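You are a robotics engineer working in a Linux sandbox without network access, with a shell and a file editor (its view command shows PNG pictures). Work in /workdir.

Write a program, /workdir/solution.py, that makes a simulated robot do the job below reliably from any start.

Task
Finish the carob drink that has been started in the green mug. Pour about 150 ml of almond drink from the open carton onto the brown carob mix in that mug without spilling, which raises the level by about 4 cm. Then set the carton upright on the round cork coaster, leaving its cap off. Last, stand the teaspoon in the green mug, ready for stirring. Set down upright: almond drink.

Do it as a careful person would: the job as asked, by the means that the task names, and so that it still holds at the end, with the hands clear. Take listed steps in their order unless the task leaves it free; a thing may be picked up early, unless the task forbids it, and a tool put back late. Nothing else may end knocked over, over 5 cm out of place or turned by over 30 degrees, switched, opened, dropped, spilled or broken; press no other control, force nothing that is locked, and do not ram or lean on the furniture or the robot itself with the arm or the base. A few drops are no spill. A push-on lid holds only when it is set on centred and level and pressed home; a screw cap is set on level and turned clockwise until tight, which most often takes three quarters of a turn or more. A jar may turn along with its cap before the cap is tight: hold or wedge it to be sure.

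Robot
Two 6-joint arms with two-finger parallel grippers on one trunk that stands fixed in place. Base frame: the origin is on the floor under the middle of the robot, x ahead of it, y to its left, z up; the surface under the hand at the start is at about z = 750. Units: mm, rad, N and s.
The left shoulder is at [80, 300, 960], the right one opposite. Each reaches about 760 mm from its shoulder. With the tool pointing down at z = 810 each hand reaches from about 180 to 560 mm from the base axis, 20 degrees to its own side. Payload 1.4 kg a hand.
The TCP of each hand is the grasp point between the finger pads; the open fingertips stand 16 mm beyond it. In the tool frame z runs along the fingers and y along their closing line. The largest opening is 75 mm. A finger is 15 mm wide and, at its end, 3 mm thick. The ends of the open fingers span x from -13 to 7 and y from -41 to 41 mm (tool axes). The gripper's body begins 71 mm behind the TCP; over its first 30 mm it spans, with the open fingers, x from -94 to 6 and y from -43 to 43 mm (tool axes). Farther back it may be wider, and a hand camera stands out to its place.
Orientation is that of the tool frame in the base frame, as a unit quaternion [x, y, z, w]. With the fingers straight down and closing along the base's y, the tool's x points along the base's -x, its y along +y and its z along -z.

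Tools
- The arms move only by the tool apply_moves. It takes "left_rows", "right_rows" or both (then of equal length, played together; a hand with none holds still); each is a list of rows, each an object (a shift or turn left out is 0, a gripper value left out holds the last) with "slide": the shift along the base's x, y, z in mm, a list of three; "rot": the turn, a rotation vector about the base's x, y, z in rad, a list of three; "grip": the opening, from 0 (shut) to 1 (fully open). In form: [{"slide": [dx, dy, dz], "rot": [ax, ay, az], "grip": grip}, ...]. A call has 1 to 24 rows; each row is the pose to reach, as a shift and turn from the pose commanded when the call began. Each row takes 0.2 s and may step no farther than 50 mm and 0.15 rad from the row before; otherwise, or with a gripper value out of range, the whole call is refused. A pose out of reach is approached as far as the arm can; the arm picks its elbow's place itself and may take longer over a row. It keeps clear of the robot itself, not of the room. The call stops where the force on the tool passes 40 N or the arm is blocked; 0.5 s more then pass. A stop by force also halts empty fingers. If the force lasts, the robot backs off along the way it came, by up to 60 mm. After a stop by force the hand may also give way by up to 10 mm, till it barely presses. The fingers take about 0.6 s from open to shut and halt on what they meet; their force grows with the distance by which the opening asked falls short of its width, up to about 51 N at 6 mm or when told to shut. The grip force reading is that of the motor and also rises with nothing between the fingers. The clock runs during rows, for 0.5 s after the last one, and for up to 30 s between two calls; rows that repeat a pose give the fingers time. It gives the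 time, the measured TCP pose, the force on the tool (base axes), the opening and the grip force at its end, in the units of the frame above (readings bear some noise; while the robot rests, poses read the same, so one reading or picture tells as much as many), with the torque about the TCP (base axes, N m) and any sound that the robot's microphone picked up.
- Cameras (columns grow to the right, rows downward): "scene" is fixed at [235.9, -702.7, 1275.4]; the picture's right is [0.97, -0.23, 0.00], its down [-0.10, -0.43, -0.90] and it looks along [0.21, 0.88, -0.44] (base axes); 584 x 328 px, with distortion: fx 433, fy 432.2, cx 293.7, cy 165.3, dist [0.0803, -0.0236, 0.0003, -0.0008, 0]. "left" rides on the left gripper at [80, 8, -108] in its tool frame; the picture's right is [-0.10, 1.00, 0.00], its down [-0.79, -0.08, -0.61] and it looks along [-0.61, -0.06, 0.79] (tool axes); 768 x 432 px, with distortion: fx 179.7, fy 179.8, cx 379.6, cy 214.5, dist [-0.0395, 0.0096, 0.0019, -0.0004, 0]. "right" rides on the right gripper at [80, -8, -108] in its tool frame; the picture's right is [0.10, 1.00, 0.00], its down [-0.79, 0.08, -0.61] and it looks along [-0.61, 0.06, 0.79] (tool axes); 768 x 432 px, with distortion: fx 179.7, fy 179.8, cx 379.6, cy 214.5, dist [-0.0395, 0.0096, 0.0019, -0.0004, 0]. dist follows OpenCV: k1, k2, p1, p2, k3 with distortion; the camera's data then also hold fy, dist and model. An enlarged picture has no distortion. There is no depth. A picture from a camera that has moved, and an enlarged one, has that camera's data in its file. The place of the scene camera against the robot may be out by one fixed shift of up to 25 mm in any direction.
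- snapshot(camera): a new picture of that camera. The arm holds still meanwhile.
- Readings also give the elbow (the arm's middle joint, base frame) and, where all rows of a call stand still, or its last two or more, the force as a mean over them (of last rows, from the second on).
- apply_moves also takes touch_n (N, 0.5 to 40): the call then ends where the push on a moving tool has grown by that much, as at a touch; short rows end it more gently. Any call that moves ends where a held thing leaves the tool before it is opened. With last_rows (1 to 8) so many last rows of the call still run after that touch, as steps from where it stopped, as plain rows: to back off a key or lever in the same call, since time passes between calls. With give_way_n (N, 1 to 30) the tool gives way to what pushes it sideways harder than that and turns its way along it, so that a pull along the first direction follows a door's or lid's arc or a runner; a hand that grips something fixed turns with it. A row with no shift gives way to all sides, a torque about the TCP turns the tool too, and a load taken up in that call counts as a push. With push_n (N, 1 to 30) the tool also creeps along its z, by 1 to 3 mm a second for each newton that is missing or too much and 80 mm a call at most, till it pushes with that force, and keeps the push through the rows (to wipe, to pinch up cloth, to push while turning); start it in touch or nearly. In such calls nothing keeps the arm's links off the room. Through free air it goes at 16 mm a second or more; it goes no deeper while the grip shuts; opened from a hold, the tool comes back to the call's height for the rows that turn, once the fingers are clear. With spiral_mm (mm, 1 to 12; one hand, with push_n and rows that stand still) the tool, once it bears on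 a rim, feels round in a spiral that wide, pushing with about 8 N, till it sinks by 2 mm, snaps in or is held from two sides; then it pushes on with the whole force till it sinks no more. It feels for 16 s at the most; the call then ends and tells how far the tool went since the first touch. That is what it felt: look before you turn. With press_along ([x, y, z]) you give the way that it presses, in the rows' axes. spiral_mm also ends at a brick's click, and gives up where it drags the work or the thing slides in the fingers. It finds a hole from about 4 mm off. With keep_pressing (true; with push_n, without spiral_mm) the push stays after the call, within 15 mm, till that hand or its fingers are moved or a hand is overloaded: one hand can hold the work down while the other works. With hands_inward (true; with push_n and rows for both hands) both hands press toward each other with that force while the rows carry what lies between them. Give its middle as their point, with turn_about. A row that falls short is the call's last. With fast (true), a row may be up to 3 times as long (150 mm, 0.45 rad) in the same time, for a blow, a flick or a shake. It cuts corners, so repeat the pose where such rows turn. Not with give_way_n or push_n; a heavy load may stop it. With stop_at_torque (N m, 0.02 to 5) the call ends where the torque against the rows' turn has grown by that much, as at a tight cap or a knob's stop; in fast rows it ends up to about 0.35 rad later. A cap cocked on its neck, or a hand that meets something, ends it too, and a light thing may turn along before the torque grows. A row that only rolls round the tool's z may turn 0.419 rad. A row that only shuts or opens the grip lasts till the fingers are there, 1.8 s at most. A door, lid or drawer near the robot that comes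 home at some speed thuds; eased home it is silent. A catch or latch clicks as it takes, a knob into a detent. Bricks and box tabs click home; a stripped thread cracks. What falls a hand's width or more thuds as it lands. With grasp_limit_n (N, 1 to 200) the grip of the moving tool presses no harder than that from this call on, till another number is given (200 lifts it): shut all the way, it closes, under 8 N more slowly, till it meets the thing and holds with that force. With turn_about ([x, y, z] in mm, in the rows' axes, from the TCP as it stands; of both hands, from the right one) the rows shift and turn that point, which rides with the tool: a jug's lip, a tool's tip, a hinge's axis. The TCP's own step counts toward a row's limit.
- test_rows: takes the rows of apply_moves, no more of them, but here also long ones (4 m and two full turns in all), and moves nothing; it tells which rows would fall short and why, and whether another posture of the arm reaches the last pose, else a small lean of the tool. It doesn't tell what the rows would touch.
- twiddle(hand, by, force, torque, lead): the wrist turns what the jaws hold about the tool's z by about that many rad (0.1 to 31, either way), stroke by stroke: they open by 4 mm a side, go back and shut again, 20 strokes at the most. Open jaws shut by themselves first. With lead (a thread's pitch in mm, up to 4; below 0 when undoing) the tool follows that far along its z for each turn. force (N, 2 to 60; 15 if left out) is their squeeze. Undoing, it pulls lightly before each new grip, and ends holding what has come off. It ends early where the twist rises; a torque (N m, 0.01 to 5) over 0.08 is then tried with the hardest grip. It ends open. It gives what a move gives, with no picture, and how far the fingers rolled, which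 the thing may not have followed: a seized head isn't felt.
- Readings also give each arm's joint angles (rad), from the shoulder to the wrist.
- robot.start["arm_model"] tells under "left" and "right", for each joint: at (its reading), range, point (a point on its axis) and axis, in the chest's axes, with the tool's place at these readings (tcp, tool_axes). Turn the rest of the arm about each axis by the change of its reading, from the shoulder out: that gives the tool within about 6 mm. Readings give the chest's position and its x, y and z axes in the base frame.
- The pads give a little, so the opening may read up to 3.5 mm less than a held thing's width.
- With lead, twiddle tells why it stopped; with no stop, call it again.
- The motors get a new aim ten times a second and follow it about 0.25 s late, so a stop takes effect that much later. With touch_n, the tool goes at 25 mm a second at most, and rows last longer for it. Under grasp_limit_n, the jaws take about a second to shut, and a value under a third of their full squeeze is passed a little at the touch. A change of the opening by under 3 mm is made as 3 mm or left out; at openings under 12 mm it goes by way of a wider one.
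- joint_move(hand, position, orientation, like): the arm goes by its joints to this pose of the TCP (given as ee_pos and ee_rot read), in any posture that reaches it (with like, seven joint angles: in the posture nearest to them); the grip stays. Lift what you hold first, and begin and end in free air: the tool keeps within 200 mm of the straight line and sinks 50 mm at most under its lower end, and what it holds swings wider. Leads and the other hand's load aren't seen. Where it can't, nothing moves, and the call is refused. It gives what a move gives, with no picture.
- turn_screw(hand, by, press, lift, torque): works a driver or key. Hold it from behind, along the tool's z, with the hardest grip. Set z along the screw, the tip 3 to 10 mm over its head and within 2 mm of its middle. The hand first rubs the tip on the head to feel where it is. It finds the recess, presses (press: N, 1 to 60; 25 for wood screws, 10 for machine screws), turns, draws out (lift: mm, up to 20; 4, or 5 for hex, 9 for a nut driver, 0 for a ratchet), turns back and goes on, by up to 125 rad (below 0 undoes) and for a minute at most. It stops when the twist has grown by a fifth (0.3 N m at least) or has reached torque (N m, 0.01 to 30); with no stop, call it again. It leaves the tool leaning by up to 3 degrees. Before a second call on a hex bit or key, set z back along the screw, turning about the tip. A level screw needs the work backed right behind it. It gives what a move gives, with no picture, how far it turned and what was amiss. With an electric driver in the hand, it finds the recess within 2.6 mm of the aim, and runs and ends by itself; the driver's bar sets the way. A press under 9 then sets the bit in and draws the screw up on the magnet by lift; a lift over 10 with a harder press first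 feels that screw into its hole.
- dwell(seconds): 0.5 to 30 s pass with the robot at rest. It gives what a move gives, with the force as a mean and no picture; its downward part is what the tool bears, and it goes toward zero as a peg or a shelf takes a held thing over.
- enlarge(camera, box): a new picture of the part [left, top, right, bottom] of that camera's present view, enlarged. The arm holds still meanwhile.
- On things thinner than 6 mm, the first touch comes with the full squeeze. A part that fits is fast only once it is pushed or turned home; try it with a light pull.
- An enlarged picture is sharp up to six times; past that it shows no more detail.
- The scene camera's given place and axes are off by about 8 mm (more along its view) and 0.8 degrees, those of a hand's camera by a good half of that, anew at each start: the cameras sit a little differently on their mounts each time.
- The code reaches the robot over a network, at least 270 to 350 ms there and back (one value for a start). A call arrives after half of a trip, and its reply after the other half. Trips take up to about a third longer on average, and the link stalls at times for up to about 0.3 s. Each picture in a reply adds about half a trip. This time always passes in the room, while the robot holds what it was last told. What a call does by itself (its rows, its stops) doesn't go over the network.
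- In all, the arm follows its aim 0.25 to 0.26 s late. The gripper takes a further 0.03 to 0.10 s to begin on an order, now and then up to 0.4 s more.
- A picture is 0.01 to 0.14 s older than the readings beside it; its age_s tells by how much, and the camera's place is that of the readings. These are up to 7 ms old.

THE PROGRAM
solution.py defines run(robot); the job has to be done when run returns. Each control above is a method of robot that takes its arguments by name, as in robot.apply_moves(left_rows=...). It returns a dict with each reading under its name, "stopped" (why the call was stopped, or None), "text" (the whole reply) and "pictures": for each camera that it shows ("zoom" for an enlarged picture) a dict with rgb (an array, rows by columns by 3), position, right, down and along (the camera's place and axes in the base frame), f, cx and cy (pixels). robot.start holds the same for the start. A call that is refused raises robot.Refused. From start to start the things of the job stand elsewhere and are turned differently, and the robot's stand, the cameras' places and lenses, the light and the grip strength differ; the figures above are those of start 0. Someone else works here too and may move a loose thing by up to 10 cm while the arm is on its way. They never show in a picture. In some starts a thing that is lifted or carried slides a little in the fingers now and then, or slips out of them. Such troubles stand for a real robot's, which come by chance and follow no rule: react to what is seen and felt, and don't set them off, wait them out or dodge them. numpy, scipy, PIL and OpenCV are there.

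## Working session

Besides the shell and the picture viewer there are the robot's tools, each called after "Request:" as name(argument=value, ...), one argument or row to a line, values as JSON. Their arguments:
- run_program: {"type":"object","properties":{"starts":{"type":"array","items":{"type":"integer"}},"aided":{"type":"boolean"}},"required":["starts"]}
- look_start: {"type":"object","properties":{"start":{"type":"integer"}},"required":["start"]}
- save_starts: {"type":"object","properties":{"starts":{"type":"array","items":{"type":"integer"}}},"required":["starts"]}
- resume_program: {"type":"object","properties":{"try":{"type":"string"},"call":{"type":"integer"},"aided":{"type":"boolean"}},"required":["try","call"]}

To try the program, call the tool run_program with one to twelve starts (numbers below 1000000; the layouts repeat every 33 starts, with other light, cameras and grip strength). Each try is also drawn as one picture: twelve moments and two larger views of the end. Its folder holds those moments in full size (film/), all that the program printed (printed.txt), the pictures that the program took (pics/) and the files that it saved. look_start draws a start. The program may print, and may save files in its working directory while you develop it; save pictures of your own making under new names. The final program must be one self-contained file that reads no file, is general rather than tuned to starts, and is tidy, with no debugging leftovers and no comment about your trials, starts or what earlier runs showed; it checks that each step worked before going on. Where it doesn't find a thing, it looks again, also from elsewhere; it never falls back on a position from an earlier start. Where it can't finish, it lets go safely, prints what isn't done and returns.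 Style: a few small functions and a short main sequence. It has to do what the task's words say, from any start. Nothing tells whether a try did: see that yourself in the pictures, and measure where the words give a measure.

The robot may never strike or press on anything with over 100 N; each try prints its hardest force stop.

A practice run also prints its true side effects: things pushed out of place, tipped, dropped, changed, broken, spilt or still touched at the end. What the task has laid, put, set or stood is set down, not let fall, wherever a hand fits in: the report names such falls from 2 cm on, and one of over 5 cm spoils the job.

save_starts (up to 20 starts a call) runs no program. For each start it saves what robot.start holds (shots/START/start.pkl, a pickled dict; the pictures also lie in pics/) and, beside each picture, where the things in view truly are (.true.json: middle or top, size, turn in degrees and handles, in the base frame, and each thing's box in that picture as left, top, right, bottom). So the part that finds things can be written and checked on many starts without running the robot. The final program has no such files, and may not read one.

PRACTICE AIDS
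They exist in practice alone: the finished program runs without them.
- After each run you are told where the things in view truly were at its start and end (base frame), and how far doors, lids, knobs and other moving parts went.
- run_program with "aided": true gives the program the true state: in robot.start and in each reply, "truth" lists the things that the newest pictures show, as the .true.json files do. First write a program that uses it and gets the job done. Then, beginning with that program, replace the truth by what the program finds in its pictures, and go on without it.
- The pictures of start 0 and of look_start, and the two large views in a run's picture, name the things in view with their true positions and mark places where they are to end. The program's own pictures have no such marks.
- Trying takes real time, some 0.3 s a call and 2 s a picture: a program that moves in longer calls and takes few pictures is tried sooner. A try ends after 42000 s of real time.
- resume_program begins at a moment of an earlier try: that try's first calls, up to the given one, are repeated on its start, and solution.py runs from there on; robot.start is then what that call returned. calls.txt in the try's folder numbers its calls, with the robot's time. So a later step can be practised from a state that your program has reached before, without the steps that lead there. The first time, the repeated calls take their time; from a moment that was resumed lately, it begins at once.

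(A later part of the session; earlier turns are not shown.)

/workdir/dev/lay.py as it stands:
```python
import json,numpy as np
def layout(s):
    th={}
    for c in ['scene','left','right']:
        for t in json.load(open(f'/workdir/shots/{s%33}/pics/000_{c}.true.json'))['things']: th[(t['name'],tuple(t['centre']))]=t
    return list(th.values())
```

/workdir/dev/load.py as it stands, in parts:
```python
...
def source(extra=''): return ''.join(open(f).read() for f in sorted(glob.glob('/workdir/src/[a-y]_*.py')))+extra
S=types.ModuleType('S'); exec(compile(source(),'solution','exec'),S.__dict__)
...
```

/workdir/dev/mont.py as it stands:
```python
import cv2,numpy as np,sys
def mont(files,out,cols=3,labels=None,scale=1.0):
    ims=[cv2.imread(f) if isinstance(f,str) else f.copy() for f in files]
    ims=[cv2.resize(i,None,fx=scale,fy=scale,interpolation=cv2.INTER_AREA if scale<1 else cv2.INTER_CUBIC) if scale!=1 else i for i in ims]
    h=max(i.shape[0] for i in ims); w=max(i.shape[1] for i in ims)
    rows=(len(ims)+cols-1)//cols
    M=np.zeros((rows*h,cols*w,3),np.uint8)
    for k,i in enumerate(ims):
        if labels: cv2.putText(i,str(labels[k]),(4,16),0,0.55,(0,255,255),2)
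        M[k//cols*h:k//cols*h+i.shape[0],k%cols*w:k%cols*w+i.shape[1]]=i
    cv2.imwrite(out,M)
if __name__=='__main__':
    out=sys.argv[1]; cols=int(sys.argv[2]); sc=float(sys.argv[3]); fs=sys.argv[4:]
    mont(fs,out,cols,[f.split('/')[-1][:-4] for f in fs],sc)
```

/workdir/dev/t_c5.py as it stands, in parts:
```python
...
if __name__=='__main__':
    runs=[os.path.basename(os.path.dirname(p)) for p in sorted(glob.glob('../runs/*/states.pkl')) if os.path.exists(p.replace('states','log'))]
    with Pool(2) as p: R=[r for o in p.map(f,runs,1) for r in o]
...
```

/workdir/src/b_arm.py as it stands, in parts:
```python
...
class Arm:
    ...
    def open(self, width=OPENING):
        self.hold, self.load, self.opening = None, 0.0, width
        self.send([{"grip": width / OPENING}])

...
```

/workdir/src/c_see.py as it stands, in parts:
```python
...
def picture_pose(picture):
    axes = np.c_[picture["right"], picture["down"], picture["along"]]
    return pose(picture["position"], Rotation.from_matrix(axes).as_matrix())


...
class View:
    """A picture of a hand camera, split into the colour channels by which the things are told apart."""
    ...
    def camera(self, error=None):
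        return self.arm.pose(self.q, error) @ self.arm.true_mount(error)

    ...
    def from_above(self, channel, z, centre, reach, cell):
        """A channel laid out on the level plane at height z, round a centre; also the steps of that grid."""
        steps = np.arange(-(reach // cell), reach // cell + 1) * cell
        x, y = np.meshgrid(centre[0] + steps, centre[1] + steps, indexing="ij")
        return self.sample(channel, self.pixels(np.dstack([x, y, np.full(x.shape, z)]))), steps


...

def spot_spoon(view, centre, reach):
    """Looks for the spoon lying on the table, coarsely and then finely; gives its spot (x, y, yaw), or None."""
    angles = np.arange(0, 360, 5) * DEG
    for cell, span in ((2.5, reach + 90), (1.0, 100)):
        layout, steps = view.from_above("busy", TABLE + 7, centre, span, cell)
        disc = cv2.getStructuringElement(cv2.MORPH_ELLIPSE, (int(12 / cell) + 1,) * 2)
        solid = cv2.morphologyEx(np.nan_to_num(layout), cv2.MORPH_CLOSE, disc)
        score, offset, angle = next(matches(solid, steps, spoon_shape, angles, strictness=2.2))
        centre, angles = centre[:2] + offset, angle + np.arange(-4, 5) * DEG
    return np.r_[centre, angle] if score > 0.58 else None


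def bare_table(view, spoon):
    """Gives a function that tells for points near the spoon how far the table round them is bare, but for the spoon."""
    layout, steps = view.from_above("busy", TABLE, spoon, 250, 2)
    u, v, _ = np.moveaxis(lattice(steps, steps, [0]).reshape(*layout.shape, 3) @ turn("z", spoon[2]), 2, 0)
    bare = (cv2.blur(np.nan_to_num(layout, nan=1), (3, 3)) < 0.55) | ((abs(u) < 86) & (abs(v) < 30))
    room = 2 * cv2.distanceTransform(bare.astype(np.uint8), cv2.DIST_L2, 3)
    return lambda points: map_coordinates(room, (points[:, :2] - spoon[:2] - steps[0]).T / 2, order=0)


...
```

```bash
cd /workdir; rm -rf dev/src_v8; cp -r src dev/src_v8; cat src/[a-y]_*.py > solution.py; python3 -m py_compile solution.py && echo ok; df -h /workdir | tail -1
```

```text
ok
/dev/vda        252G  2.6G   79G   4% /
```

Request:
run_program(
  starts=[391,392,394,400],
  aided=false,
)

```text
start 391: the program ran to its end; ended at 8130 s after 4494 calls; force stops 0; side effects: none; picture: runs/058_start391/film.png
truly, at the start (base frame, mm): almond drink carton middle [518.0, 119.0, 851.0], turned -37.0 degrees; mug middle [520.0, -17.0, 797.0], turned -69.0 degrees; coaster middle [659.0, 103.0, 753.0], turned -78.0 degrees; teaspoon middle [355.0, -156.0, 757.0], turned 148.0 degrees; lid middle [500.0, 320.0, 755.0], turned -90.0 degrees; lid middle [748.0, 275.0, 849.0], turned -75.0 degrees; carob jar middle [748.0, 275.0, 801.0], turned -75.0 degrees; small dish middle [748.0, -345.0, 763.0], turned -90.0 degrees; kitchen scale middle [705.0, 500.0, 759.0], turned -87.0 degrees; napkin middle [711.0, -576.0, 752.0], its own corners [[639.0, -491.0, 751.0], [636.0, -503.0, 752.0], [644.0, -500.0, 753.0], [646.0, -499.0, 755.0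]], 27% lying open
truly, at the end (base frame, mm): almond drink carton middle [662.0, 101.0, 857.0], turned -18.0 degrees; mug middle [520.0, -17.0, 797.0], turned -69.0 degrees; coaster middle [659.0, 103.0, 753.0], turned -78.0 degrees; teaspoon middle [355.0, -156.0, 757.0], turned 148.0 degrees
truly, parts that move: kitchen scale tare button slides from 0 (shut) to 2 (open) mm: -0 at the start, -0 to -0 on the way, -0 at the end; syrup bottle flip lid turns from 0 (shut) to 150 (open) degrees: -0 at the start, -0 to -0 on the way, -0 at the end
stand_spoon: the spoon could not be gripped
stand_spoon: the spoon could not be gripped
stand_spoon: the spoon could not be gripped
stand_spoon: the spoon could not be gripped
stand_spoon: the spoon could not be gripped
stand_spoon: the spoon could not be gripped
stand_spoon: the spoon could not be gripped
stand_spoon: the spoon could not be gripped
stand_spoon: the spoon could not be gripped
stand_spoon: the spoon could not be gripped
Not done: standing the spoon in the mug

start 392: the program ran to its end; ended at 315 s after 187 calls; force stops 0; side effects: none; picture: runs/058_start392/film.png
truly, at the start (base frame, mm): almond drink carton middle [346.0, 130.0, 851.0], turned 60.0 degrees; mug middle [425.0, -61.0, 797.0], turned -126.0 degrees; coaster middle [436.0, 228.0, 753.0], turned -45.0 degrees; teaspoon middle [495.0, -199.0, 757.0], turned 33.0 degrees; lid middle [462.0, 356.0, 849.0], turned -30.0 degrees; carob jar middle [462.0, 356.0, 801.0], turned -30.0 degrees; kitchen scale tare button middle [270.0, 398.0, 769.0], slid to -0.0 (shut 0.0, open 2.0); lid middle [269.0, 226.0, 755.0], turned -45.0 degrees; kitchen scale middle [286.0, 499.0, 759.0], turned -42.0 degrees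; small dish middle [655.0, 217.0, 763.0], turned -45.0 degrees; lid middle [504.0, 617.0, 859.0], turned -37.0 degrees; almonds jar middle [504.0, 617.0, 806.0], turned -37.0 degrees; syrup bottle flip lid middle [741.0, 416.0, 921.0], turned to -0.0 degrees (shut 0.0, open 150.0); syrup bottle middle [741.0, 416.0, 833.0], turned -51.0 degrees; lid middle [819.0, 345.0, 844.0], turned -35.0 degrees; painted mug middle [807.0, 173.0, 801.0], turned -45.0 degrees
truly, at the end (base frame, mm): almond drink carton middle [441.0, 225.0, 857.0], turned 161.0 degrees; mug middle [425.0, -61.0, 797.0], turned -126.0 degrees; coaster middle [436.0, 228.0, 753.0], turned -45.0 degrees; teaspoon middle [454.0, -41.0, 820.0], turned -159.0 degrees; lid middle [462.0, 356.0, 849.0], turned -30.0 degrees; carob jar middle [462.0, 356.0, 801.0], turned -30.0 degrees; lid middle [504.0, 617.0, 859.0], turned -37.0 degrees; kitchen scale tare button middle [270.0, 398.0, 769.0], slid to -0.0 (shut 0.0, open 2.0); kitchen scale middle [286.0, 499.0, 759.0], turned -42.0 degrees
truly, parts that move: kitchen scale tare button slides from 0 (shut) to 2 (open) mm: -0 at the start, -0 to -0 on the way, -0 at the end; syrup bottle flip lid turns from 0 (shut) to 150 (open) degrees: -0 at the start, -0 to -0 on the way, -0 at the end
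Done: the level has risen by 37 mm, the carton is on the coaster and the spoon stands in the mug.

start 394: the program ran to its end; ended at 549 s after 306 calls; force stops 0; side effects: none; picture: runs/058_start394/film.png
truly, at the start (base frame, mm): almond drink carton middle [408.0, 381.0, 851.0], turned 68.0 degrees; mug middle [349.0, 140.0, 797.0], turned -179.0 degrees; coaster middle [446.0, 260.0, 753.0], turned -90.0 degrees; teaspoon middle [345.0, -164.0, 757.0], turned 76.0 degrees; small dish middle [531.0, -245.0, 763.0], turned -90.0 degrees; lid middle [300.0, 420.0, 755.0], turned -90.0 degrees; kitchen scale tare button middle [422.0, 541.0, 769.0], slid to -0.0 (shut 0.0, open 2.0); napkin middle [511.0, -476.0, 752.0], its own corners [[439.0, -391.0, 751.0], [436.0, -403.0, 752.0], [444.0, -400.0, 753.0], [446.0, -399.0, 755.0]], 27% lying open; kitchen scale middle [505.0, 600.0, 759.0], turned -87.0 degrees; tea strainer middle [716.0, -285.0, 774.0], turned -4.0 degrees; banana middle [716.0, -460.0, 775.0], turned -65.0 degrees; lid middle [531.0, 375.0, 849.0], turned -75.0 degrees; side plate middle [716.0, -460.0, 760.0], turned -90.0 degrees; carob jar middle [531.0, 375.0, 801.0], turned -75.0 degrees; painted mug middle [646.0, 2.0, 801.0], turned -90.0 degrees; cereal bowl middle [751.0, -110.0, 784.0], turned -90.0 degrees
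truly, at the end (base frame, mm): almond drink carton middle [440.0, 254.0, 857.0], turned -5.0 degrees; mug middle [349.0, 140.0, 797.0], turned -179.0 degrees; coaster middle [446.0, 260.0, 753.0], turned -90.0 degrees; teaspoon middle [348.0, 125.0, 823.0], turned 37.0 degrees; lid middle [531.0, 375.0, 849.0], turned -75.0 degrees; lid middle [300.0, 420.0, 755.0], turned -90.0 degrees; carob jar middle [531.0, 375.0, 801.0], turned -75.0 degrees; kitchen scale tare button middle [422.0, 541.0, 769.0], slid to -0.0 (shut 0.0, open 2.0)
truly, parts that move: kitchen scale tare button slides from 0 (shut) to 2 (open) mm: -0 at the start, -0 to -0 on the way, -0 at the end; syrup bottle flip lid turns from 0 (shut) to 150 (open) degrees: -0 at the start, -0 to -0 on the way, -0 at the end
pour_drink: the carton has slid in the fingers
pour_drink: the carton has slid in the fingers
set_carton_on_coaster: the carton has slid in the fingers
set_carton_on_coaster: the carton has slid in the fingers
let_go: the left hand lost what it held
stand_spoon: the right hand lost what it held
Done: the level has risen by 37 mm, the carton is on the coaster and the spoon stands in the mug.

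start 400: the program ran to its end; ended at 238 s after 135 calls; force stops 0; side effects: none; picture: runs/058_start400/film.png
truly, at the start (base frame, mm): almond drink carton middle [483.0, 290.0, 851.0], turned 126.0 degrees; mug middle [407.0, -12.0, 797.0], turned -97.0 degrees; coaster middle [450.0, 131.0, 753.0], turned 176.0 degrees; teaspoon middle [250.0, -225.0, 757.0], turned 164.0 degrees; lid middle [350.0, 370.0, 755.0], turned -90.0 degrees; small dish middle [635.0, -345.0, 763.0], turned -90.0 degrees; kitchen scale tare button middle [472.0, 491.0, 769.0], slid to -0.0 (shut 0.0, open 2.0); napkin middle [561.0, -526.0, 752.0], its own corners [[489.0, -441.0, 751.0], [486.0, -453.0, 752.0], [494.0, -450.0, 753.0], [496.0, -449.0, 755.0]], 27% lying open; lid middle [635.0, 275.0, 849.0], turned -75.0 degrees; carob jar middle [635.0, 275.0, 801.0], turned -75.0 degrees; kitchen scale middle [555.0, 550.0, 759.0], turned -87.0 degrees; painted mug middle [750.0, -98.0, 801.0], turned -90.0 degrees
truly, at the end (base frame, mm): almond drink carton middle [449.0, 134.0, 857.0], turned 118.0 degrees; mug middle [407.0, -12.0, 797.0], turned -97.0 degrees; coaster middle [450.0, 131.0, 753.0], turned 176.0 degrees; teaspoon middle [421.0, 23.0, 820.0], turned -129.0 degrees; lid middle [350.0, 370.0, 755.0], turned -90.0 degrees; kitchen scale tare button middle [472.0, 491.0, 769.0], slid to -0.0 (shut 0.0, open 2.0)
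truly, parts that move: kitchen scale tare button slides from 0 (shut) to 2 (open) mm: -0 at the start, -0 to -0 on the way, -0 at the end; syrup bottle flip lid turns from 0 (shut) to 150 (open) degrees: -0 at the start, -0 to -0 on the way, -0 at the end
Done: the level has risen by 38 mm, the carton is on the coaster and the spoon stands in the mug.
```

```bash
cd /workdir; ls runs/058_start391 | head; ls runs/058_start391/pics | wc -l; cut -c1-200 runs/058_start391/calls.txt | sed -n 95,175p
```

```text
calls.txt
film
film.png
pics
printed.txt
solution.py
4352
95 167.8 s apply_moves
96 168.2 s enlarge
97 171.0 s apply_moves
98 171.3 s enlarge
99 174.3 s apply_moves
100 174.7 s enlarge
101 177.1 s apply_moves
102 177.4 s enlarge
103 180.6 s apply_moves
104 180.9 s enlarge
105 184.1 s apply_moves
106 184.5 s enlarge
107 187.7 s apply_moves
108 188.2 s enlarge
109 190.4 s apply_moves
110 190.7 s enlarge
111 193.3 s apply_moves
112 193.7 s enlarge
113 196.9 s apply_moves
114 197.2 s enlarge
115 200.3 s apply_moves
116 200.7 s enlarge
117 203.9 s apply_moves
118 204.2 s enlarge
119 207.9 s apply_moves
120 208.2 s enlarge
121 211.0 s apply_moves
122 211.3 s enlarge
123 213.6 s apply_moves
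124 213.9 s enlarge
125 216.8 s apply_moves
126 217.2 s enlarge
127 220.5 s apply_moves
128 220.8 s enlarge
129 222.4 s apply_moves
130 225.9 s apply_moves
131 226.2 s enlarge
132 228.6 s apply_moves
133 228.9 s enlarge
134 231.5 s apply_moves
135 231.9 s enlarge
136 234.9 s apply_moves
137 235.3 s enlarge
138 238.2 s apply_moves
139 238.6 s enlarge
140 240.8 s apply_moves
141 241.2 s enlarge
142 244.2 s apply_moves
143 244.5 s enlarge
144 246.9 s apply_moves
145 247.2 s enlarge
146 249.6 s apply_moves
147 249.9 s enlarge
148 252.5 s apply_moves
149 252.9 s enlarge
150 256.3 s apply_moves
151 256.8 s enlarge
152 260.0 s apply_moves
153 260.4 s enlarge
154 263.6 s apply_moves
155 263.9 s enlarge
156 267.3 s apply_moves
157 267.7 s enlarge
158 269.9 s apply_moves
159 270.2 s enlarge
160 272.6 s apply_moves
161 273.0 s enlarge
162 275.8 s apply_moves
163 276.1 s enlarge
164 280.3 s apply_moves
165 280.7 s enlarge
166 282.9 s apply_moves
167 283.2 s enlarge
168 287.8 s apply_moves
169 288.2 s enlarge
170 290.6 s apply_moves
171 290.9 s enlarge
172 295.7 s apply_moves
173 296.0 s enlarge
174 298.0 s apply_moves
175 298.3 s enlarge
```

View /workdir/runs/058_start391/film.png

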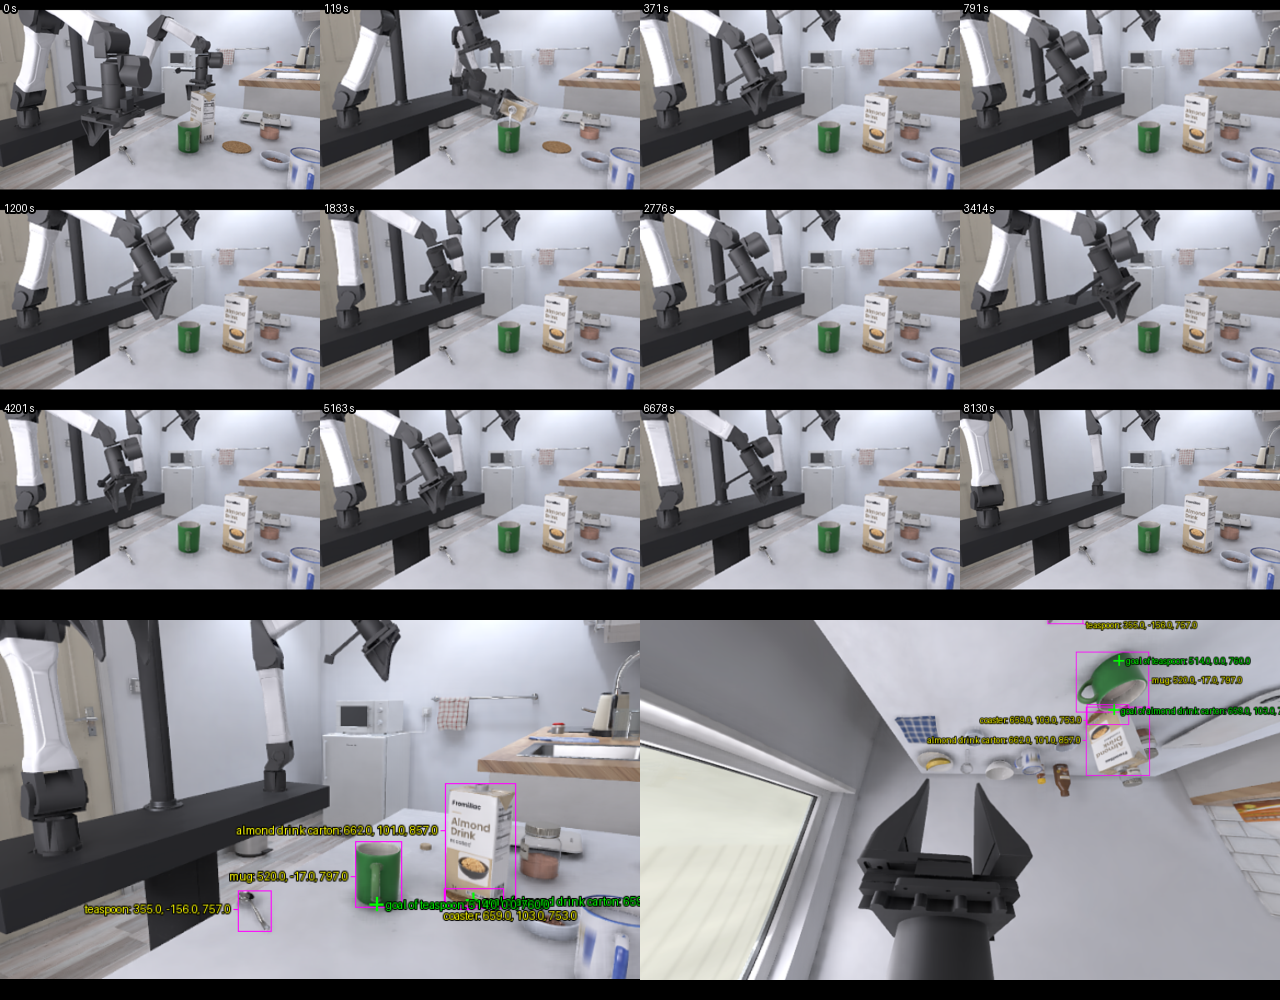

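```bash
cd /workdir/runs/058_start391; ls pics | sed -n 55,110p | tr '\n' ' '; echo; cat pics/$(ls pics | sed -n 61p | sed 's/\.png/.json/'); echo; awk '{print $1,$2,$4}' calls.txt | sed -n '70,96p;176,330p' | awk '{printf "%s:%s ", $1, substr($3,1,1)}'; echo; cat ../../dev/pics.py
```

```text
072_zoom.json 072_zoom.png 075_zoom.json 075_zoom.png 077_zoom.json 077_zoom.png 079_zoom.json 079_zoom.png 082_zoom.json 082_zoom.png 084_zoom.json 084_zoom.png 085_zoom.json 085_zoom.png 087_zoom.json 087_zoom.png 088_zoom.json 088_zoom.png 091_zoom.json 091_zoom.png 093_zoom.json 093_zoom.png 096_zoom.json 096_zoom.png 098_zoom.json 098_zoom.png 099_zoom.json 099_zoom.png 1000_zoom.json 1000_zoom.png 1002_zoom.json 1002_zoom.png 1004_zoom.json 1004_zoom.png 1006_zoom.json 1006_zoom.png 1008_zoom.json 1008_zoom.png 1010_zoom.json 1010_zoom.png 1012_zoom.json 1012_zoom.png 1014_zoom.json 1014_zoom.png 1016_zoom.json 1016_zoom.png 1018_zoom.json 1018_zoom.png 1020_zoom.json 1020_zoom.png 1022_zoom.json 1022_zoom.png 1024_zoom.json 1024_zoom.png 1027_zoom.json 1027_zoom.png 
{"position": [515.4, -211.3, 1132.6], "right": [-0.7399, -0.5648, -0.3655], "down": [-0.6276, 0.384, 0.6773], "along": [-0.2422, 0.7304, -0.6386], "f": 690.9, "cx": 397.9, "cy": 502.6, "age_s": 0.024}
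70:a 71:e 72:e 73:a 74:e 75:a 76:e 77:a 78:e 79:a 80:e 81:e 82:a 83:a 84:a 85:e 86:a 87:a 88:e 89:a 90:a 91:e 92:a 93:a 94:e 95:a 96:e 176:a 177:e 178:a 179:e 180:a 181:e 182:a 183:e 184:a 185:e 186:a 187:e 188:a 189:a 190:e 191:a 192:e 193:a 194:e 195:a 196:e 197:a 198:e 199:a 200:e 201:a 202:e 203:a 204:e 205:a 206:e 207:a 208:e 209:a 210:e 211:a 212:e 213:a 214:e 215:a 216:e 217:a 218:e 219:a 220:e 221:a 222:e 223:a 224:e 225:a 226:e 227:a 228:e 229:a 230:e 231:a 232:e 233:a 234:e 235:a 236:e 237:a 238:e 239:a 240:e 241:a 242:e 243:a 244:e 245:a 246:a 247:e 248:a 249:e 250:a 251:e 252:a 253:e 254:a 255:e 256:a 257:e 258:a 259:e 260:a 261:e 262:a 263:e 264:a 265:e 266:a 267:e 268:a 269:e 270:a 271:e 272:a 273:e 274:a 275:e 276:a 277:e 278:a 279:e 280:a 281:e 282:a 283:e 284:a 285:e 286:a 287:e 288:a 289:e 290:a 291:e 292:a 293:e 294:a 295:e 296:a 297:e 298:a 299:e 300:a 301:a 302:e 303:a 304:e 305:a 306:e 307:a 308:e 309:a 310:e 311:a 312:e 313:a 314:e 315:a 316:e 317:a 318:a 319:e 320:a 321:e 322:a 323:e 324:a 325:e 326:a 327:e 328:a 329:e 330:a 
import sys,glob,pickle; sys.path.insert(0,'/workdir/dev')
from mont import mont
run=glob.glob(f'/workdir/runs/{sys.argv[1]}*')[0]; log=pickle.load(open(run+'/log.pkl','rb')); base=pickle.load(open(run+'/states.pkl','rb'))[2]
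F={i:r['pictures']['zoom']['rgb'][...,::-1] for i,(n,kw,r) in enumerate(log,base) if n=='enlarge'}
sel=[]
for part in sys.argv[2].split(','):
    a,*b=part.split('-'); sel+=[i for i in F if int(a)<=i<=int(b[0] if b else a)]
crop=eval(sys.argv[5]) if len(sys.argv)>5 else (0,0,768,435)
mont([F[i][crop[1]:crop[3],crop[0]:crop[2]].copy() for i in sel],'/workdir/dev/m.png',int(sys.argv[3]) if len(sys.argv)>3 else 3,sel,float(sys.argv[4]) if len(sys.argv)>4 else 0.6)
```

```bash
cd /workdir/dev; cat > fpics.py <<'E'
import sys,glob,cv2,json,types,os,numpy as np
sys.path.insert(0,'/workdir/dev')
from mont import mont
def files(run,lo,hi):
    d=glob.glob(f'/workdir/runs/{run}*')[0]
    return {i:f'{d}/pics/{i:03d}_zoom.png' for i in range(lo,hi+1) if os.path.exists(f'{d}/pics/{i:03d}_zoom.png')}
def fview(S,path,white=None):
    j=json.load(open(path.replace('.png','.json'))); j['rgb']=cv2.imread(path)[...,::-1]
    arm=types.SimpleNamespace(white=white,joints=lambda:None); v=S.View(arm,j); cam=S.picture_pose(j); v.camera=lambda error=None:cam
    return v
if __name__=='__main__':
    F={}
    for part in sys.argv[2].split(','):
        a,*b=part.split('-'); F.update(files(sys.argv[1],int(a),int(b[0] if b else a)))
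    mont([cv2.imread(f) for f in F.values()],'/workdir/dev/m.png',int(sys.argv[3]),list(F),float(sys.argv[4]))
E
python3 fpics.py 058_start391 88-135 5 0.36; python3 -c "
from fpics import *
for i,f in files('058_start391',88,135).items(): print(i,json.load(open(f[:-3]+'json'))['position'],end='; ')"
```

```text
88 [515.3, -211.2, 1132.2]; 91 [515.3, -211.1, 1132.1]; 93 [515.3, -211.1, 1132.0]; 96 [379.7, 182.7, 852.7]; 98 [530.8, 141.5, 863.1]; 99 [475.4, -130.3, 1081.2]; 104 [475.5, -130.0, 1081.3]; 108 [464.2, 151.6, 1120.3]; 112 [372.5, -79.5, 1068.9]; 115 [282.8, -213.4, 971.9]; 117 [262.8, -280.0, 972.4]; 120 [432.0, -202.4, 975.0]; 122 [135.4, -246.4, 971.3]; 124 [192.2, -300.9, 972.5]; 127 [261.0, -283.5, 971.5]; 129 [350.7, -299.7, 973.7]; 131 [232.0, -132.3, 970.6]; 134 [368.9, -106.9, 974.4]; 
```

View /workdir/dev/m.png

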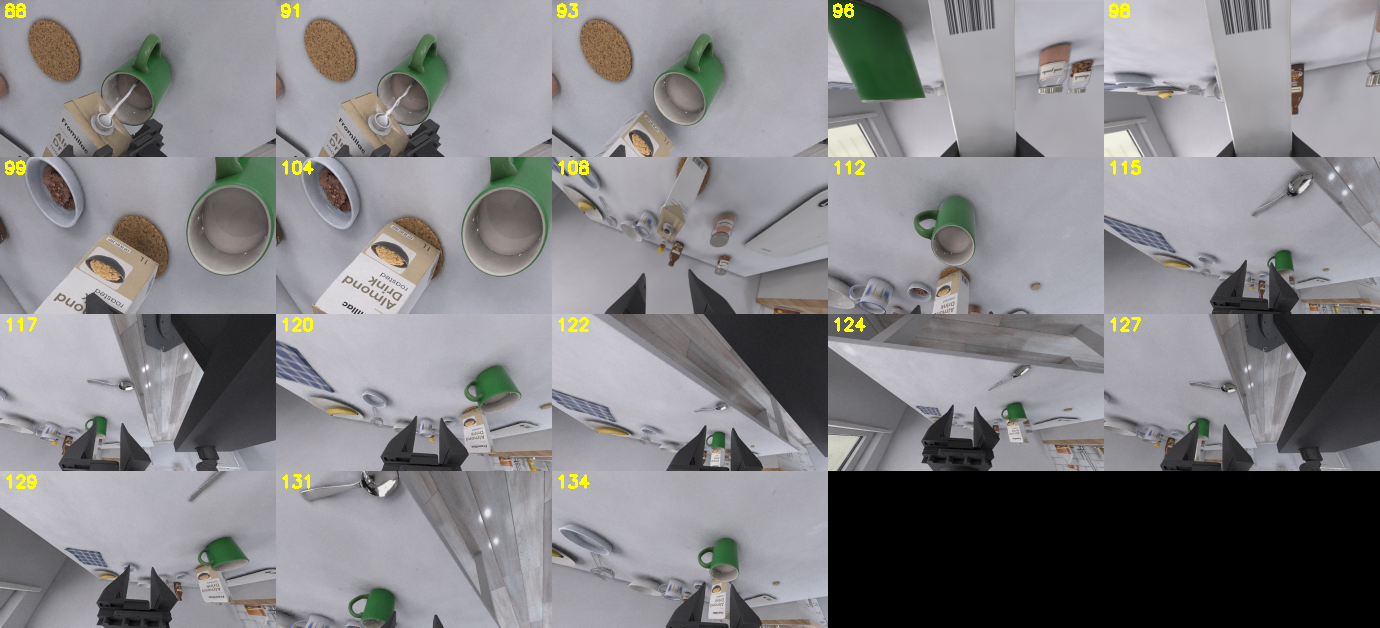

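```bash
cd /workdir/dev; cat > t_e1.py <<'E'
from load import *
from fpics import *
src=source(); f=src[src.index('def spot_spoon'):src.index('def bare_table')].replace('return np.r_[centre, angle] if score > 0.58 else None','return np.r_[centre, np.degrees(angle), score]').replace('def spot_spoon','def scored'); exec(f,S.__dict__)
np.set_printoptions(precision=2,suppress=True)
for i,f in files('058_start391',113,290).items():
    v=fview(S,f); r=S.scored(v,np.array([370,-160.]),110); print(i,np.round(v.camera()[:3,3]),r)
E
python3 t_e1.py; cat t_sp2.py | head -40; ls -la t_sp.pkl SP.pkl
```

```text
115 [ 283. -213.  972.] [ 362.5  -154.    145.      0.68]
117 [ 263. -280.  972.] [ 359.  -151.5  143.     0.5]
120 [ 432. -202.  975.] [529.5  15.5 302.    0.3]
122 [ 135. -246.  971.] [ 360.   -152.5   144.      0.58]
124 [ 192. -301.  972.] [ 365.5 -155.5  143.     0.6]
127 [ 261. -284.  972.] [ 302.5  -176.     80.      0.53]
129 [ 351. -300.  974.] [541.   -59.   141.     0.35]
131 [ 232. -132.  971.] [ 356.   -150.    145.      0.59]
134 [ 369. -107.  974.] [547.  -39.5 344.    0.4]
136 [ 361. -303.  970.] [ 363.5  -153.5   142.      0.75]
138 [ 202. -177.  974.] [ 350.   -146.5   146.      0.44]
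140 [ 504. -298.  977.] [ 360.5  -149.    145.      0.79]
143 [ 234. -321.  972.] [ 357.5 -152.5  142.     0.6]
145 [ 191. -178.  969.] [ 359.   -153.5   146.      0.45]
147 [ 240. -414.  973.] [ 371.   -161.    309.      0.46]
150 [ 394. -416.  976.] [ 375.5  -162.    141.      0.69]
152 [ 214. -177.  972.] [ 354.  -148.   144.     0.6]
154 [ 319. -140. 1007.] [ 359.5  -162.    146.      0.47]
158 [ 208. -217.  972.] [ 352.5  -148.5   145.      0.61]
160 [ 252. -278.  971.] [ 352.   -153.    149.      0.37]
162 [ 358. -195.  976.] [495.5   22.5   69.     0.21]
164 [ 185. -305.  972.] [ 357.   -162.    144.      0.37]
167 [ 140. -303.  992.] [ 529.   -309.5   147.      0.39]
169 [ 270. -289.  970.] [ 364.  -155.5  144.     0.8]
171 [ 264. -282.  974.] [ 360.   -150.    143.      0.52]
173 [ 168. -138.  973.] [ 342.5  -146.    146.      0.46]
175 [299. -98. 972.] [537.5  -37.   337.     0.37]
178 [ 300. -296.  972.] [ 356.  -151.   143.     0.8]
180 [ 194. -179.  971.] [ 352.5  -148.    145.      0.36]
182 [ 435. -286.  975.] [ 361.5  -151.5   144.      0.71]
184 [ 203. -176.  972.] [ 349.   -146.5   146.      0.47]
187 [ 197. -303.  973.] [ 357.5  -159.    139.      0.43]
189 [ 164. -406.  975.] [393.5  -11.   229.     0.49]
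191 [ 316. -408.  972.] [ 364.   -156.5   142.      0.81]
193 [ 204. -172.  971.] [ 350.   -146.    146.      0.45]
195 [ 286. -164.  973.] [529.5  -30.5  168.     0.46]
198 [ 406. -162.  974.] [513.5  -30.5  350.     0.31]
200 [200. -98. 972.] [ 348.5  -148.    148.      0.52]
202 [366. -73. 974.] [537.5 -12.5 305.    0.3]
204 [ 170. -302.  972.] [382.5   -1.5  234.     0.49]
207 [ 141. -287.  989.] [ 362.   -166.    148.      0.42]
209 [ 313. -178.  973.] [ 447.5  -203.5   157.      0.23]
211 [138. -27. 986.] [ 350.   -150.    147.      0.66]
213 [ 378. -302.  975.] [ 355.5  -151.5   144.      0.57]
216 [266.  11. 975.] [ 357.   -146.5   148.      0.71]
218 [ 383. -302.  970.] [ 355.5  -151.5   144.      0.65]
220 [ 324. -145. 1009.] [ 361.5 -162.5  144.     0.4]
224 [ 210. -220.  972.] [ 352.5  -147.5   145.      0.61]
226 [ 253. -277.  972.] [ 356.  -152.   146.     0.4]
228 [ 359. -198.  972.] [507.5   40.    71.     0.27]
230 [ 186. -307.  973.] [380.     5.   238.     0.49]
232 [ 142. -297.  991.] [ 520.5 -167.5  221.     0.3]
234 [ 272. -293.  971.] [ 364.   -156.5   144.      0.82]
237 [ 266. -281.  973.] [ 362.5  -152.5   143.      0.55]
239 [ 170. -139.  973.] [ 343.5  -147.    146.      0.53]
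241 [ 301. -102.  972.] [528.5  -17.5  321.     0.29]
243 [ 305. -296.  973.] [ 356.   -150.    143.      0.81]
245 [ 190. -178.  971.] [ 353.   -147.5   144.      0.35]
247 [ 436. -288.  975.] [ 362.5  -152.5   144.      0.74]
250 [ 205. -178.  971.] [ 350.5  -146.5   146.      0.44]
252 [ 196. -307.  973.] [ 358.5  -160.    141.      0.51]
254 [ 165. -408.  975.] [396.   -16.5  227.     0.49]
256 [ 321. -406.  973.] [ 364.   -155.5   141.      0.82]
258 [ 203. -174.  971.] [ 349.   -146.5   146.      0.44]
260 [ 289. -168.  973.] [532.5  -30.5  169.     0.53]
262 [ 407. -163.  975.] [513.   -31.5  350.     0.32]
265 [ 207. -100.  970.] [ 352.  -149.5  147.     0.6]
267 [ 373. -301.  974.] [ 356.   -152.5   144.      0.53]
269 [372. -78. 975.] [545.5  -43.5  336.     0.42]
272 [ 168. -306.  970.] [389.5   -9.5  234.     0.51]
274 [ 141. -289.  987.] [ 363.5  -167.5   148.      0.41]
276 [ 316. -179.  972.] [ 357.5  -171.    341.      0.19]
278 [141. -30. 989.] [ 351.   -150.    145.      0.63]
280 [ 381. -304.  972.] [ 356.   -151.5   143.      0.65]
282 [ 322. -142. 1009.] [ 361.   -162.5   146.      0.45]
286 [ 212. -219.  971.] [ 353.   -148.    145.      0.61]
288 [ 253. -278.  971.] [ 356.   -152.5   146.      0.44]
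290 [ 358. -195.  974.] [538.5   11.5  303.     0.38]
from load import *
import sys,collections
from multiprocessing import Pool
rad=np.radians
def room(self,balls,ignore=()):
    x,y,z,radius=balls.T; T=S.TABLE
    gaps=[np.where(z<930,np.maximum(x-150,z-900),np.inf)]+([] if 'table' in ignore else [z-T])
    m=self.spots['mug']; c=self.spots['carton']
    for p,reach,top in ((m,41,S.MUG_TOP),(m+56*S.ring(np.array(self.h)),22,S.MUG_TOP-10),(c,55,T+209)):
        gaps.append(np.maximum(np.hypot(x-p[0],y-p[1])-reach,z-top))
    return (np.min(gaps,axis=0)-radius).min()
S.Scene.room=room
def one(s):
    rng=np.random.default_rng(s); out=[]
    sc=world(s); sc.spots['carton']=sc.spots['coaster'].copy(); base=sc.spots.pop('spoon'); sc.h=rad([t for t in layout(s) if t['name']=='mug'][0]['yaw'])
    for k in range(14):
        spot=base.copy()
        if k: spot=base+np.r_[rng.uniform(20,100)*S.ring(np.array(rng.uniform(0,7)))[:2],rng.uniform(-0.5,0.5)]
        pts=S.place(S.standing(*spot),S.lattice(np.linspace(-70,70,8),[0],[0]))
        if min(S.apart(p,sc.spots['mug']) for p in pts)<55 or min(S.apart(p,sc.spots['coaster']) for p in pts)<65 or pts[:,0].min()<255: continue
        if list(S.standing_grips(sc,spot)): out.append((s,k,spot,'direct')); continue
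        ok=set()
        for al,h,p,sw in S.lattice([-20,8,-48],[0,180],[48,60,75,90,105,120],[0,-15,15,-30,30,-45,45]):
            if S.spoon_ease(sc,S.standing(*spot),S.spoon_grip(al,*rad([h+sw,p])))>0.05: ok.add((al,h,p,sw))
        out.append((s,k,spot,ok))
    return out
if __name__=='__main__':
    R=[r for o in Pool(4).map(one,range(33)) for r in o]
    pickle.dump(R,open('t_sp.pkl','wb'))
    print(len(R),sum(r[3]=='direct' for r in R))
    R=[r for r in R if r[3]!='direct']
    sets={'15':lambda al,h,p,sw:al==-20 and abs(sw)<16 and p>50,'30':lambda al,h,p,sw:al==-20 and abs(sw)<31 and p>50,'45':lambda al,h,p,sw:al==-20 and p>50,'30 p48':lambda al,h,p,sw:al==-20 and abs(sw)<31,'45 p48':lambda al,h,p,sw:al==-20,'all':lambda *a:True}
    for n,f in sets.items():
        bad=[r for r in R if not any(f(*o) for o in r[3])]
        print(n,len(bad),'unmoved:',[r[0] for r in bad if r[1]==0])
    for r in bad: print(r[0],r[1],np.round(r[2][:2]),np.round(np.degrees(r[2][2])),np.round(world(r[0]).spots['mug'][:2]))
-rw-r--r-- 1 agent agent    1381 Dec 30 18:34 SP.pkl
-rw-r--r-- 1 agent agent 1743494 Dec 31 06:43 t_sp.pkl
```

```bash
cd /workdir/dev; cat > t_e2.py <<'E'
from load import *
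from fpics import *
ims=[];names=[]
F=files('058_start391',113,290)
for i in (115,117,127,138,145,154,160,164,169,180,187,207,220,245,288):
    v=fview(S,F[i]); c=np.array([356,-152.])
    L,steps=v.from_above('light',757,c,125,1.0); B,_=v.from_above('busy',757,c,125,1.0)
    solid=cv2.morphologyEx(np.nan_to_num(B),cv2.MORPH_CLOSE,cv2.getStructuringElement(cv2.MORPH_ELLIPSE,(13,13)))
    im=np.hstack([np.nan_to_num(np.exp(L)).clip(0,255),solid*255]).astype(np.uint8); ims.append(cv2.cvtColor(im,cv2.COLOR_GRAY2BGR)); names.append(i)
mont(ims,'/workdir/dev/m.png',3,names,0.9)
E
python3 t_e2.py; cd ../runs; for d in */; do n=$(ls $d/pics 2>/dev/null | wc -l); [ $n -gt 20 ] && echo -n "$d:$n "; done; echo; cat ../dev/lay.py
```

```text
053_start389/:32 054_start389/:54 055_start389/:40 058_start391/:4352 058_start392/:134 058_start394/:200 058_start400/:118 
import json,numpy as np
def layout(s):
    th={}
    for c in ['scene','left','right']:
        for t in json.load(open(f'/workdir/shots/{s%33}/pics/000_{c}.true.json'))['things']: th[(t['name'],tuple(t['centre']))]=t
    return list(th.values())
```

View /workdir/dev/m.png

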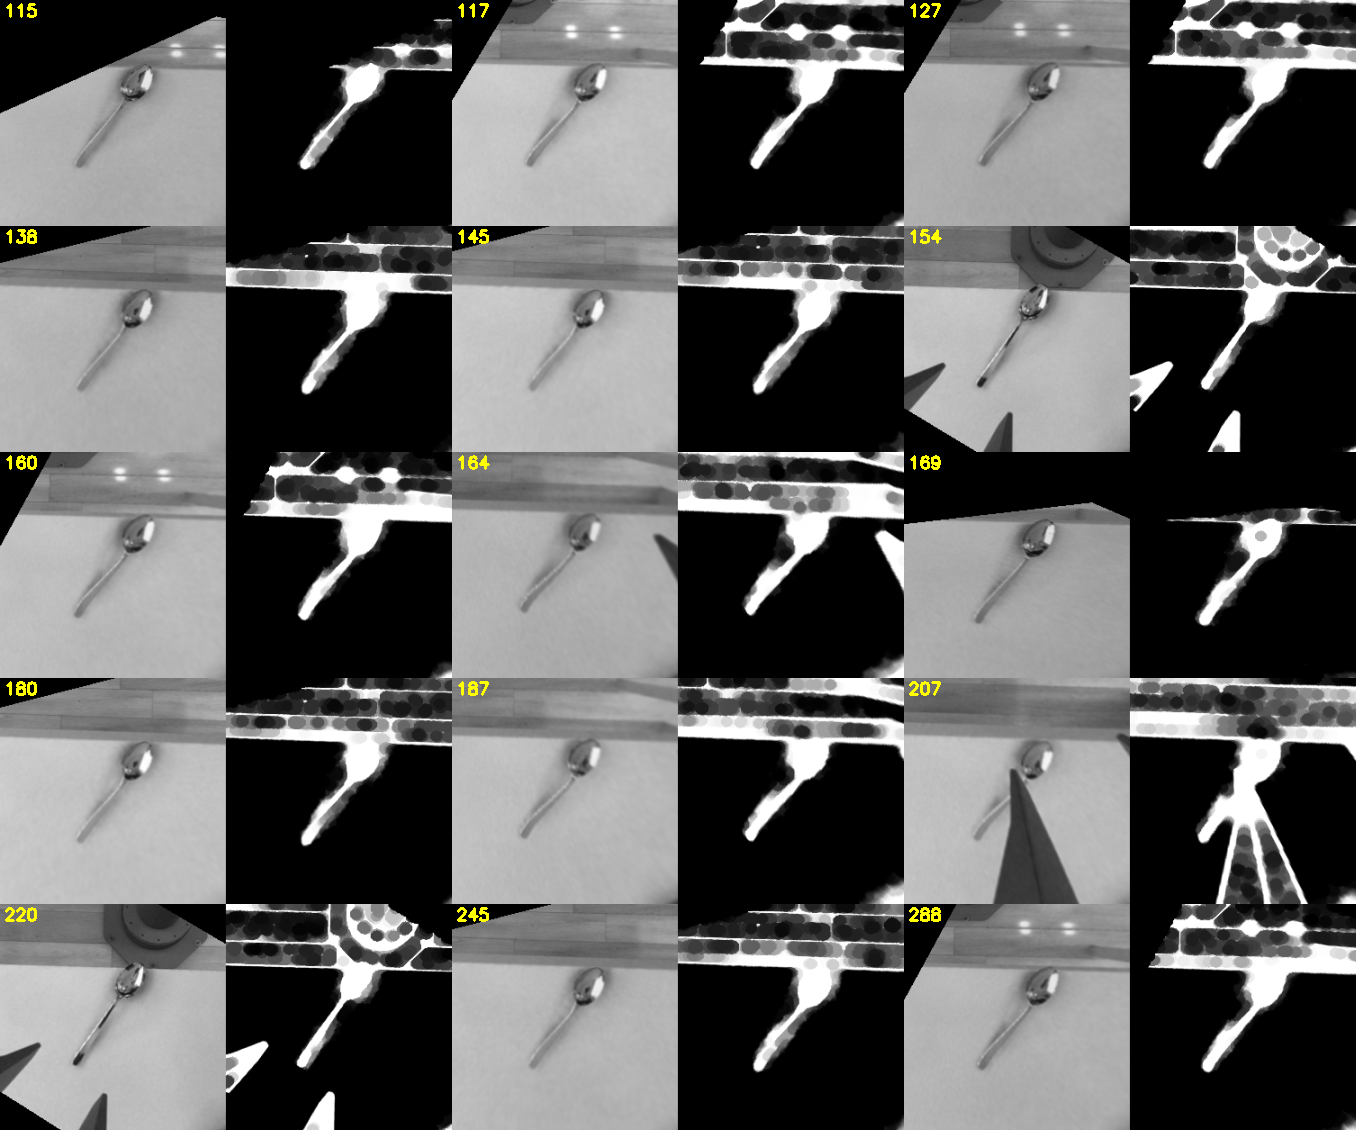

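```bash
cd /workdir/dev; cat t_spoon3.py | head -50; ls -la ../runs/*/log.pkl | awk '{print $5,$9}' | sed 's#../runs/##;s#/log.pkl##' | tr '\n' ';'; nproc; free -g | head -2
```

```text
from load import *
import pickle,cv2
from mont import mont
np.set_printoptions(precision=0,suppress=True,linewidth=200)
import collections
print(collections.Counter(t['name'] for s in range(33) for t in layout(s)))
data=pickle.load(open('spoonviews.pkl','rb'))
want=[('016_start11',140),('016_start11',143),('016_start62',304),('016_start62',307),('013_start27',70),('016_start46',127),('016_start46',130),('016_start53',114),('016_start59',141),('014_start3',133),('014_start3',138),('014_start4',119)]
ims=[];lab=[]
for name,n,busy,cam,lens,true,l in data:
    if (name,n) in want:
        V,P=views(name,n,n); v=V[n]
        lay,steps=v.from_above('busy',757,true,130,1); li,_=v.from_above('light',757,true,130,1)
        disc=cv2.getStructuringElement(cv2.MORPH_ELLIPSE,(13,13)); solid=cv2.morphologyEx(np.nan_to_num(lay),cv2.MORPH_CLOSE,disc)
        im=np.hstack([np.exp(np.nan_to_num(li)),255*solid]); ims.append(cv2.cvtColor(np.uint8(np.clip(im,0,255)),cv2.COLOR_GRAY2BGR)); lab.append(f'{name[9:]}/{n}')
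mont(ims,'m.png',3,lab,1.0)
38972617 013_start4;5049440 015_start11;29872328 016_start50;31930422 016_start67;1233809 032_start67;4525 034_start107;16184240 036_start107;1304060 037_start107;9149515 038_start107;22395976 039_start107;13296129 040_start107;14164082 041_start107;25324696 043_start129;12119176 050_start380;16156782 053_start389;27295230 054_start389;20209216 055_start389;2
               total        used        free      shared  buff/cache   available
Mem:               3           0           3           0           0           3
```

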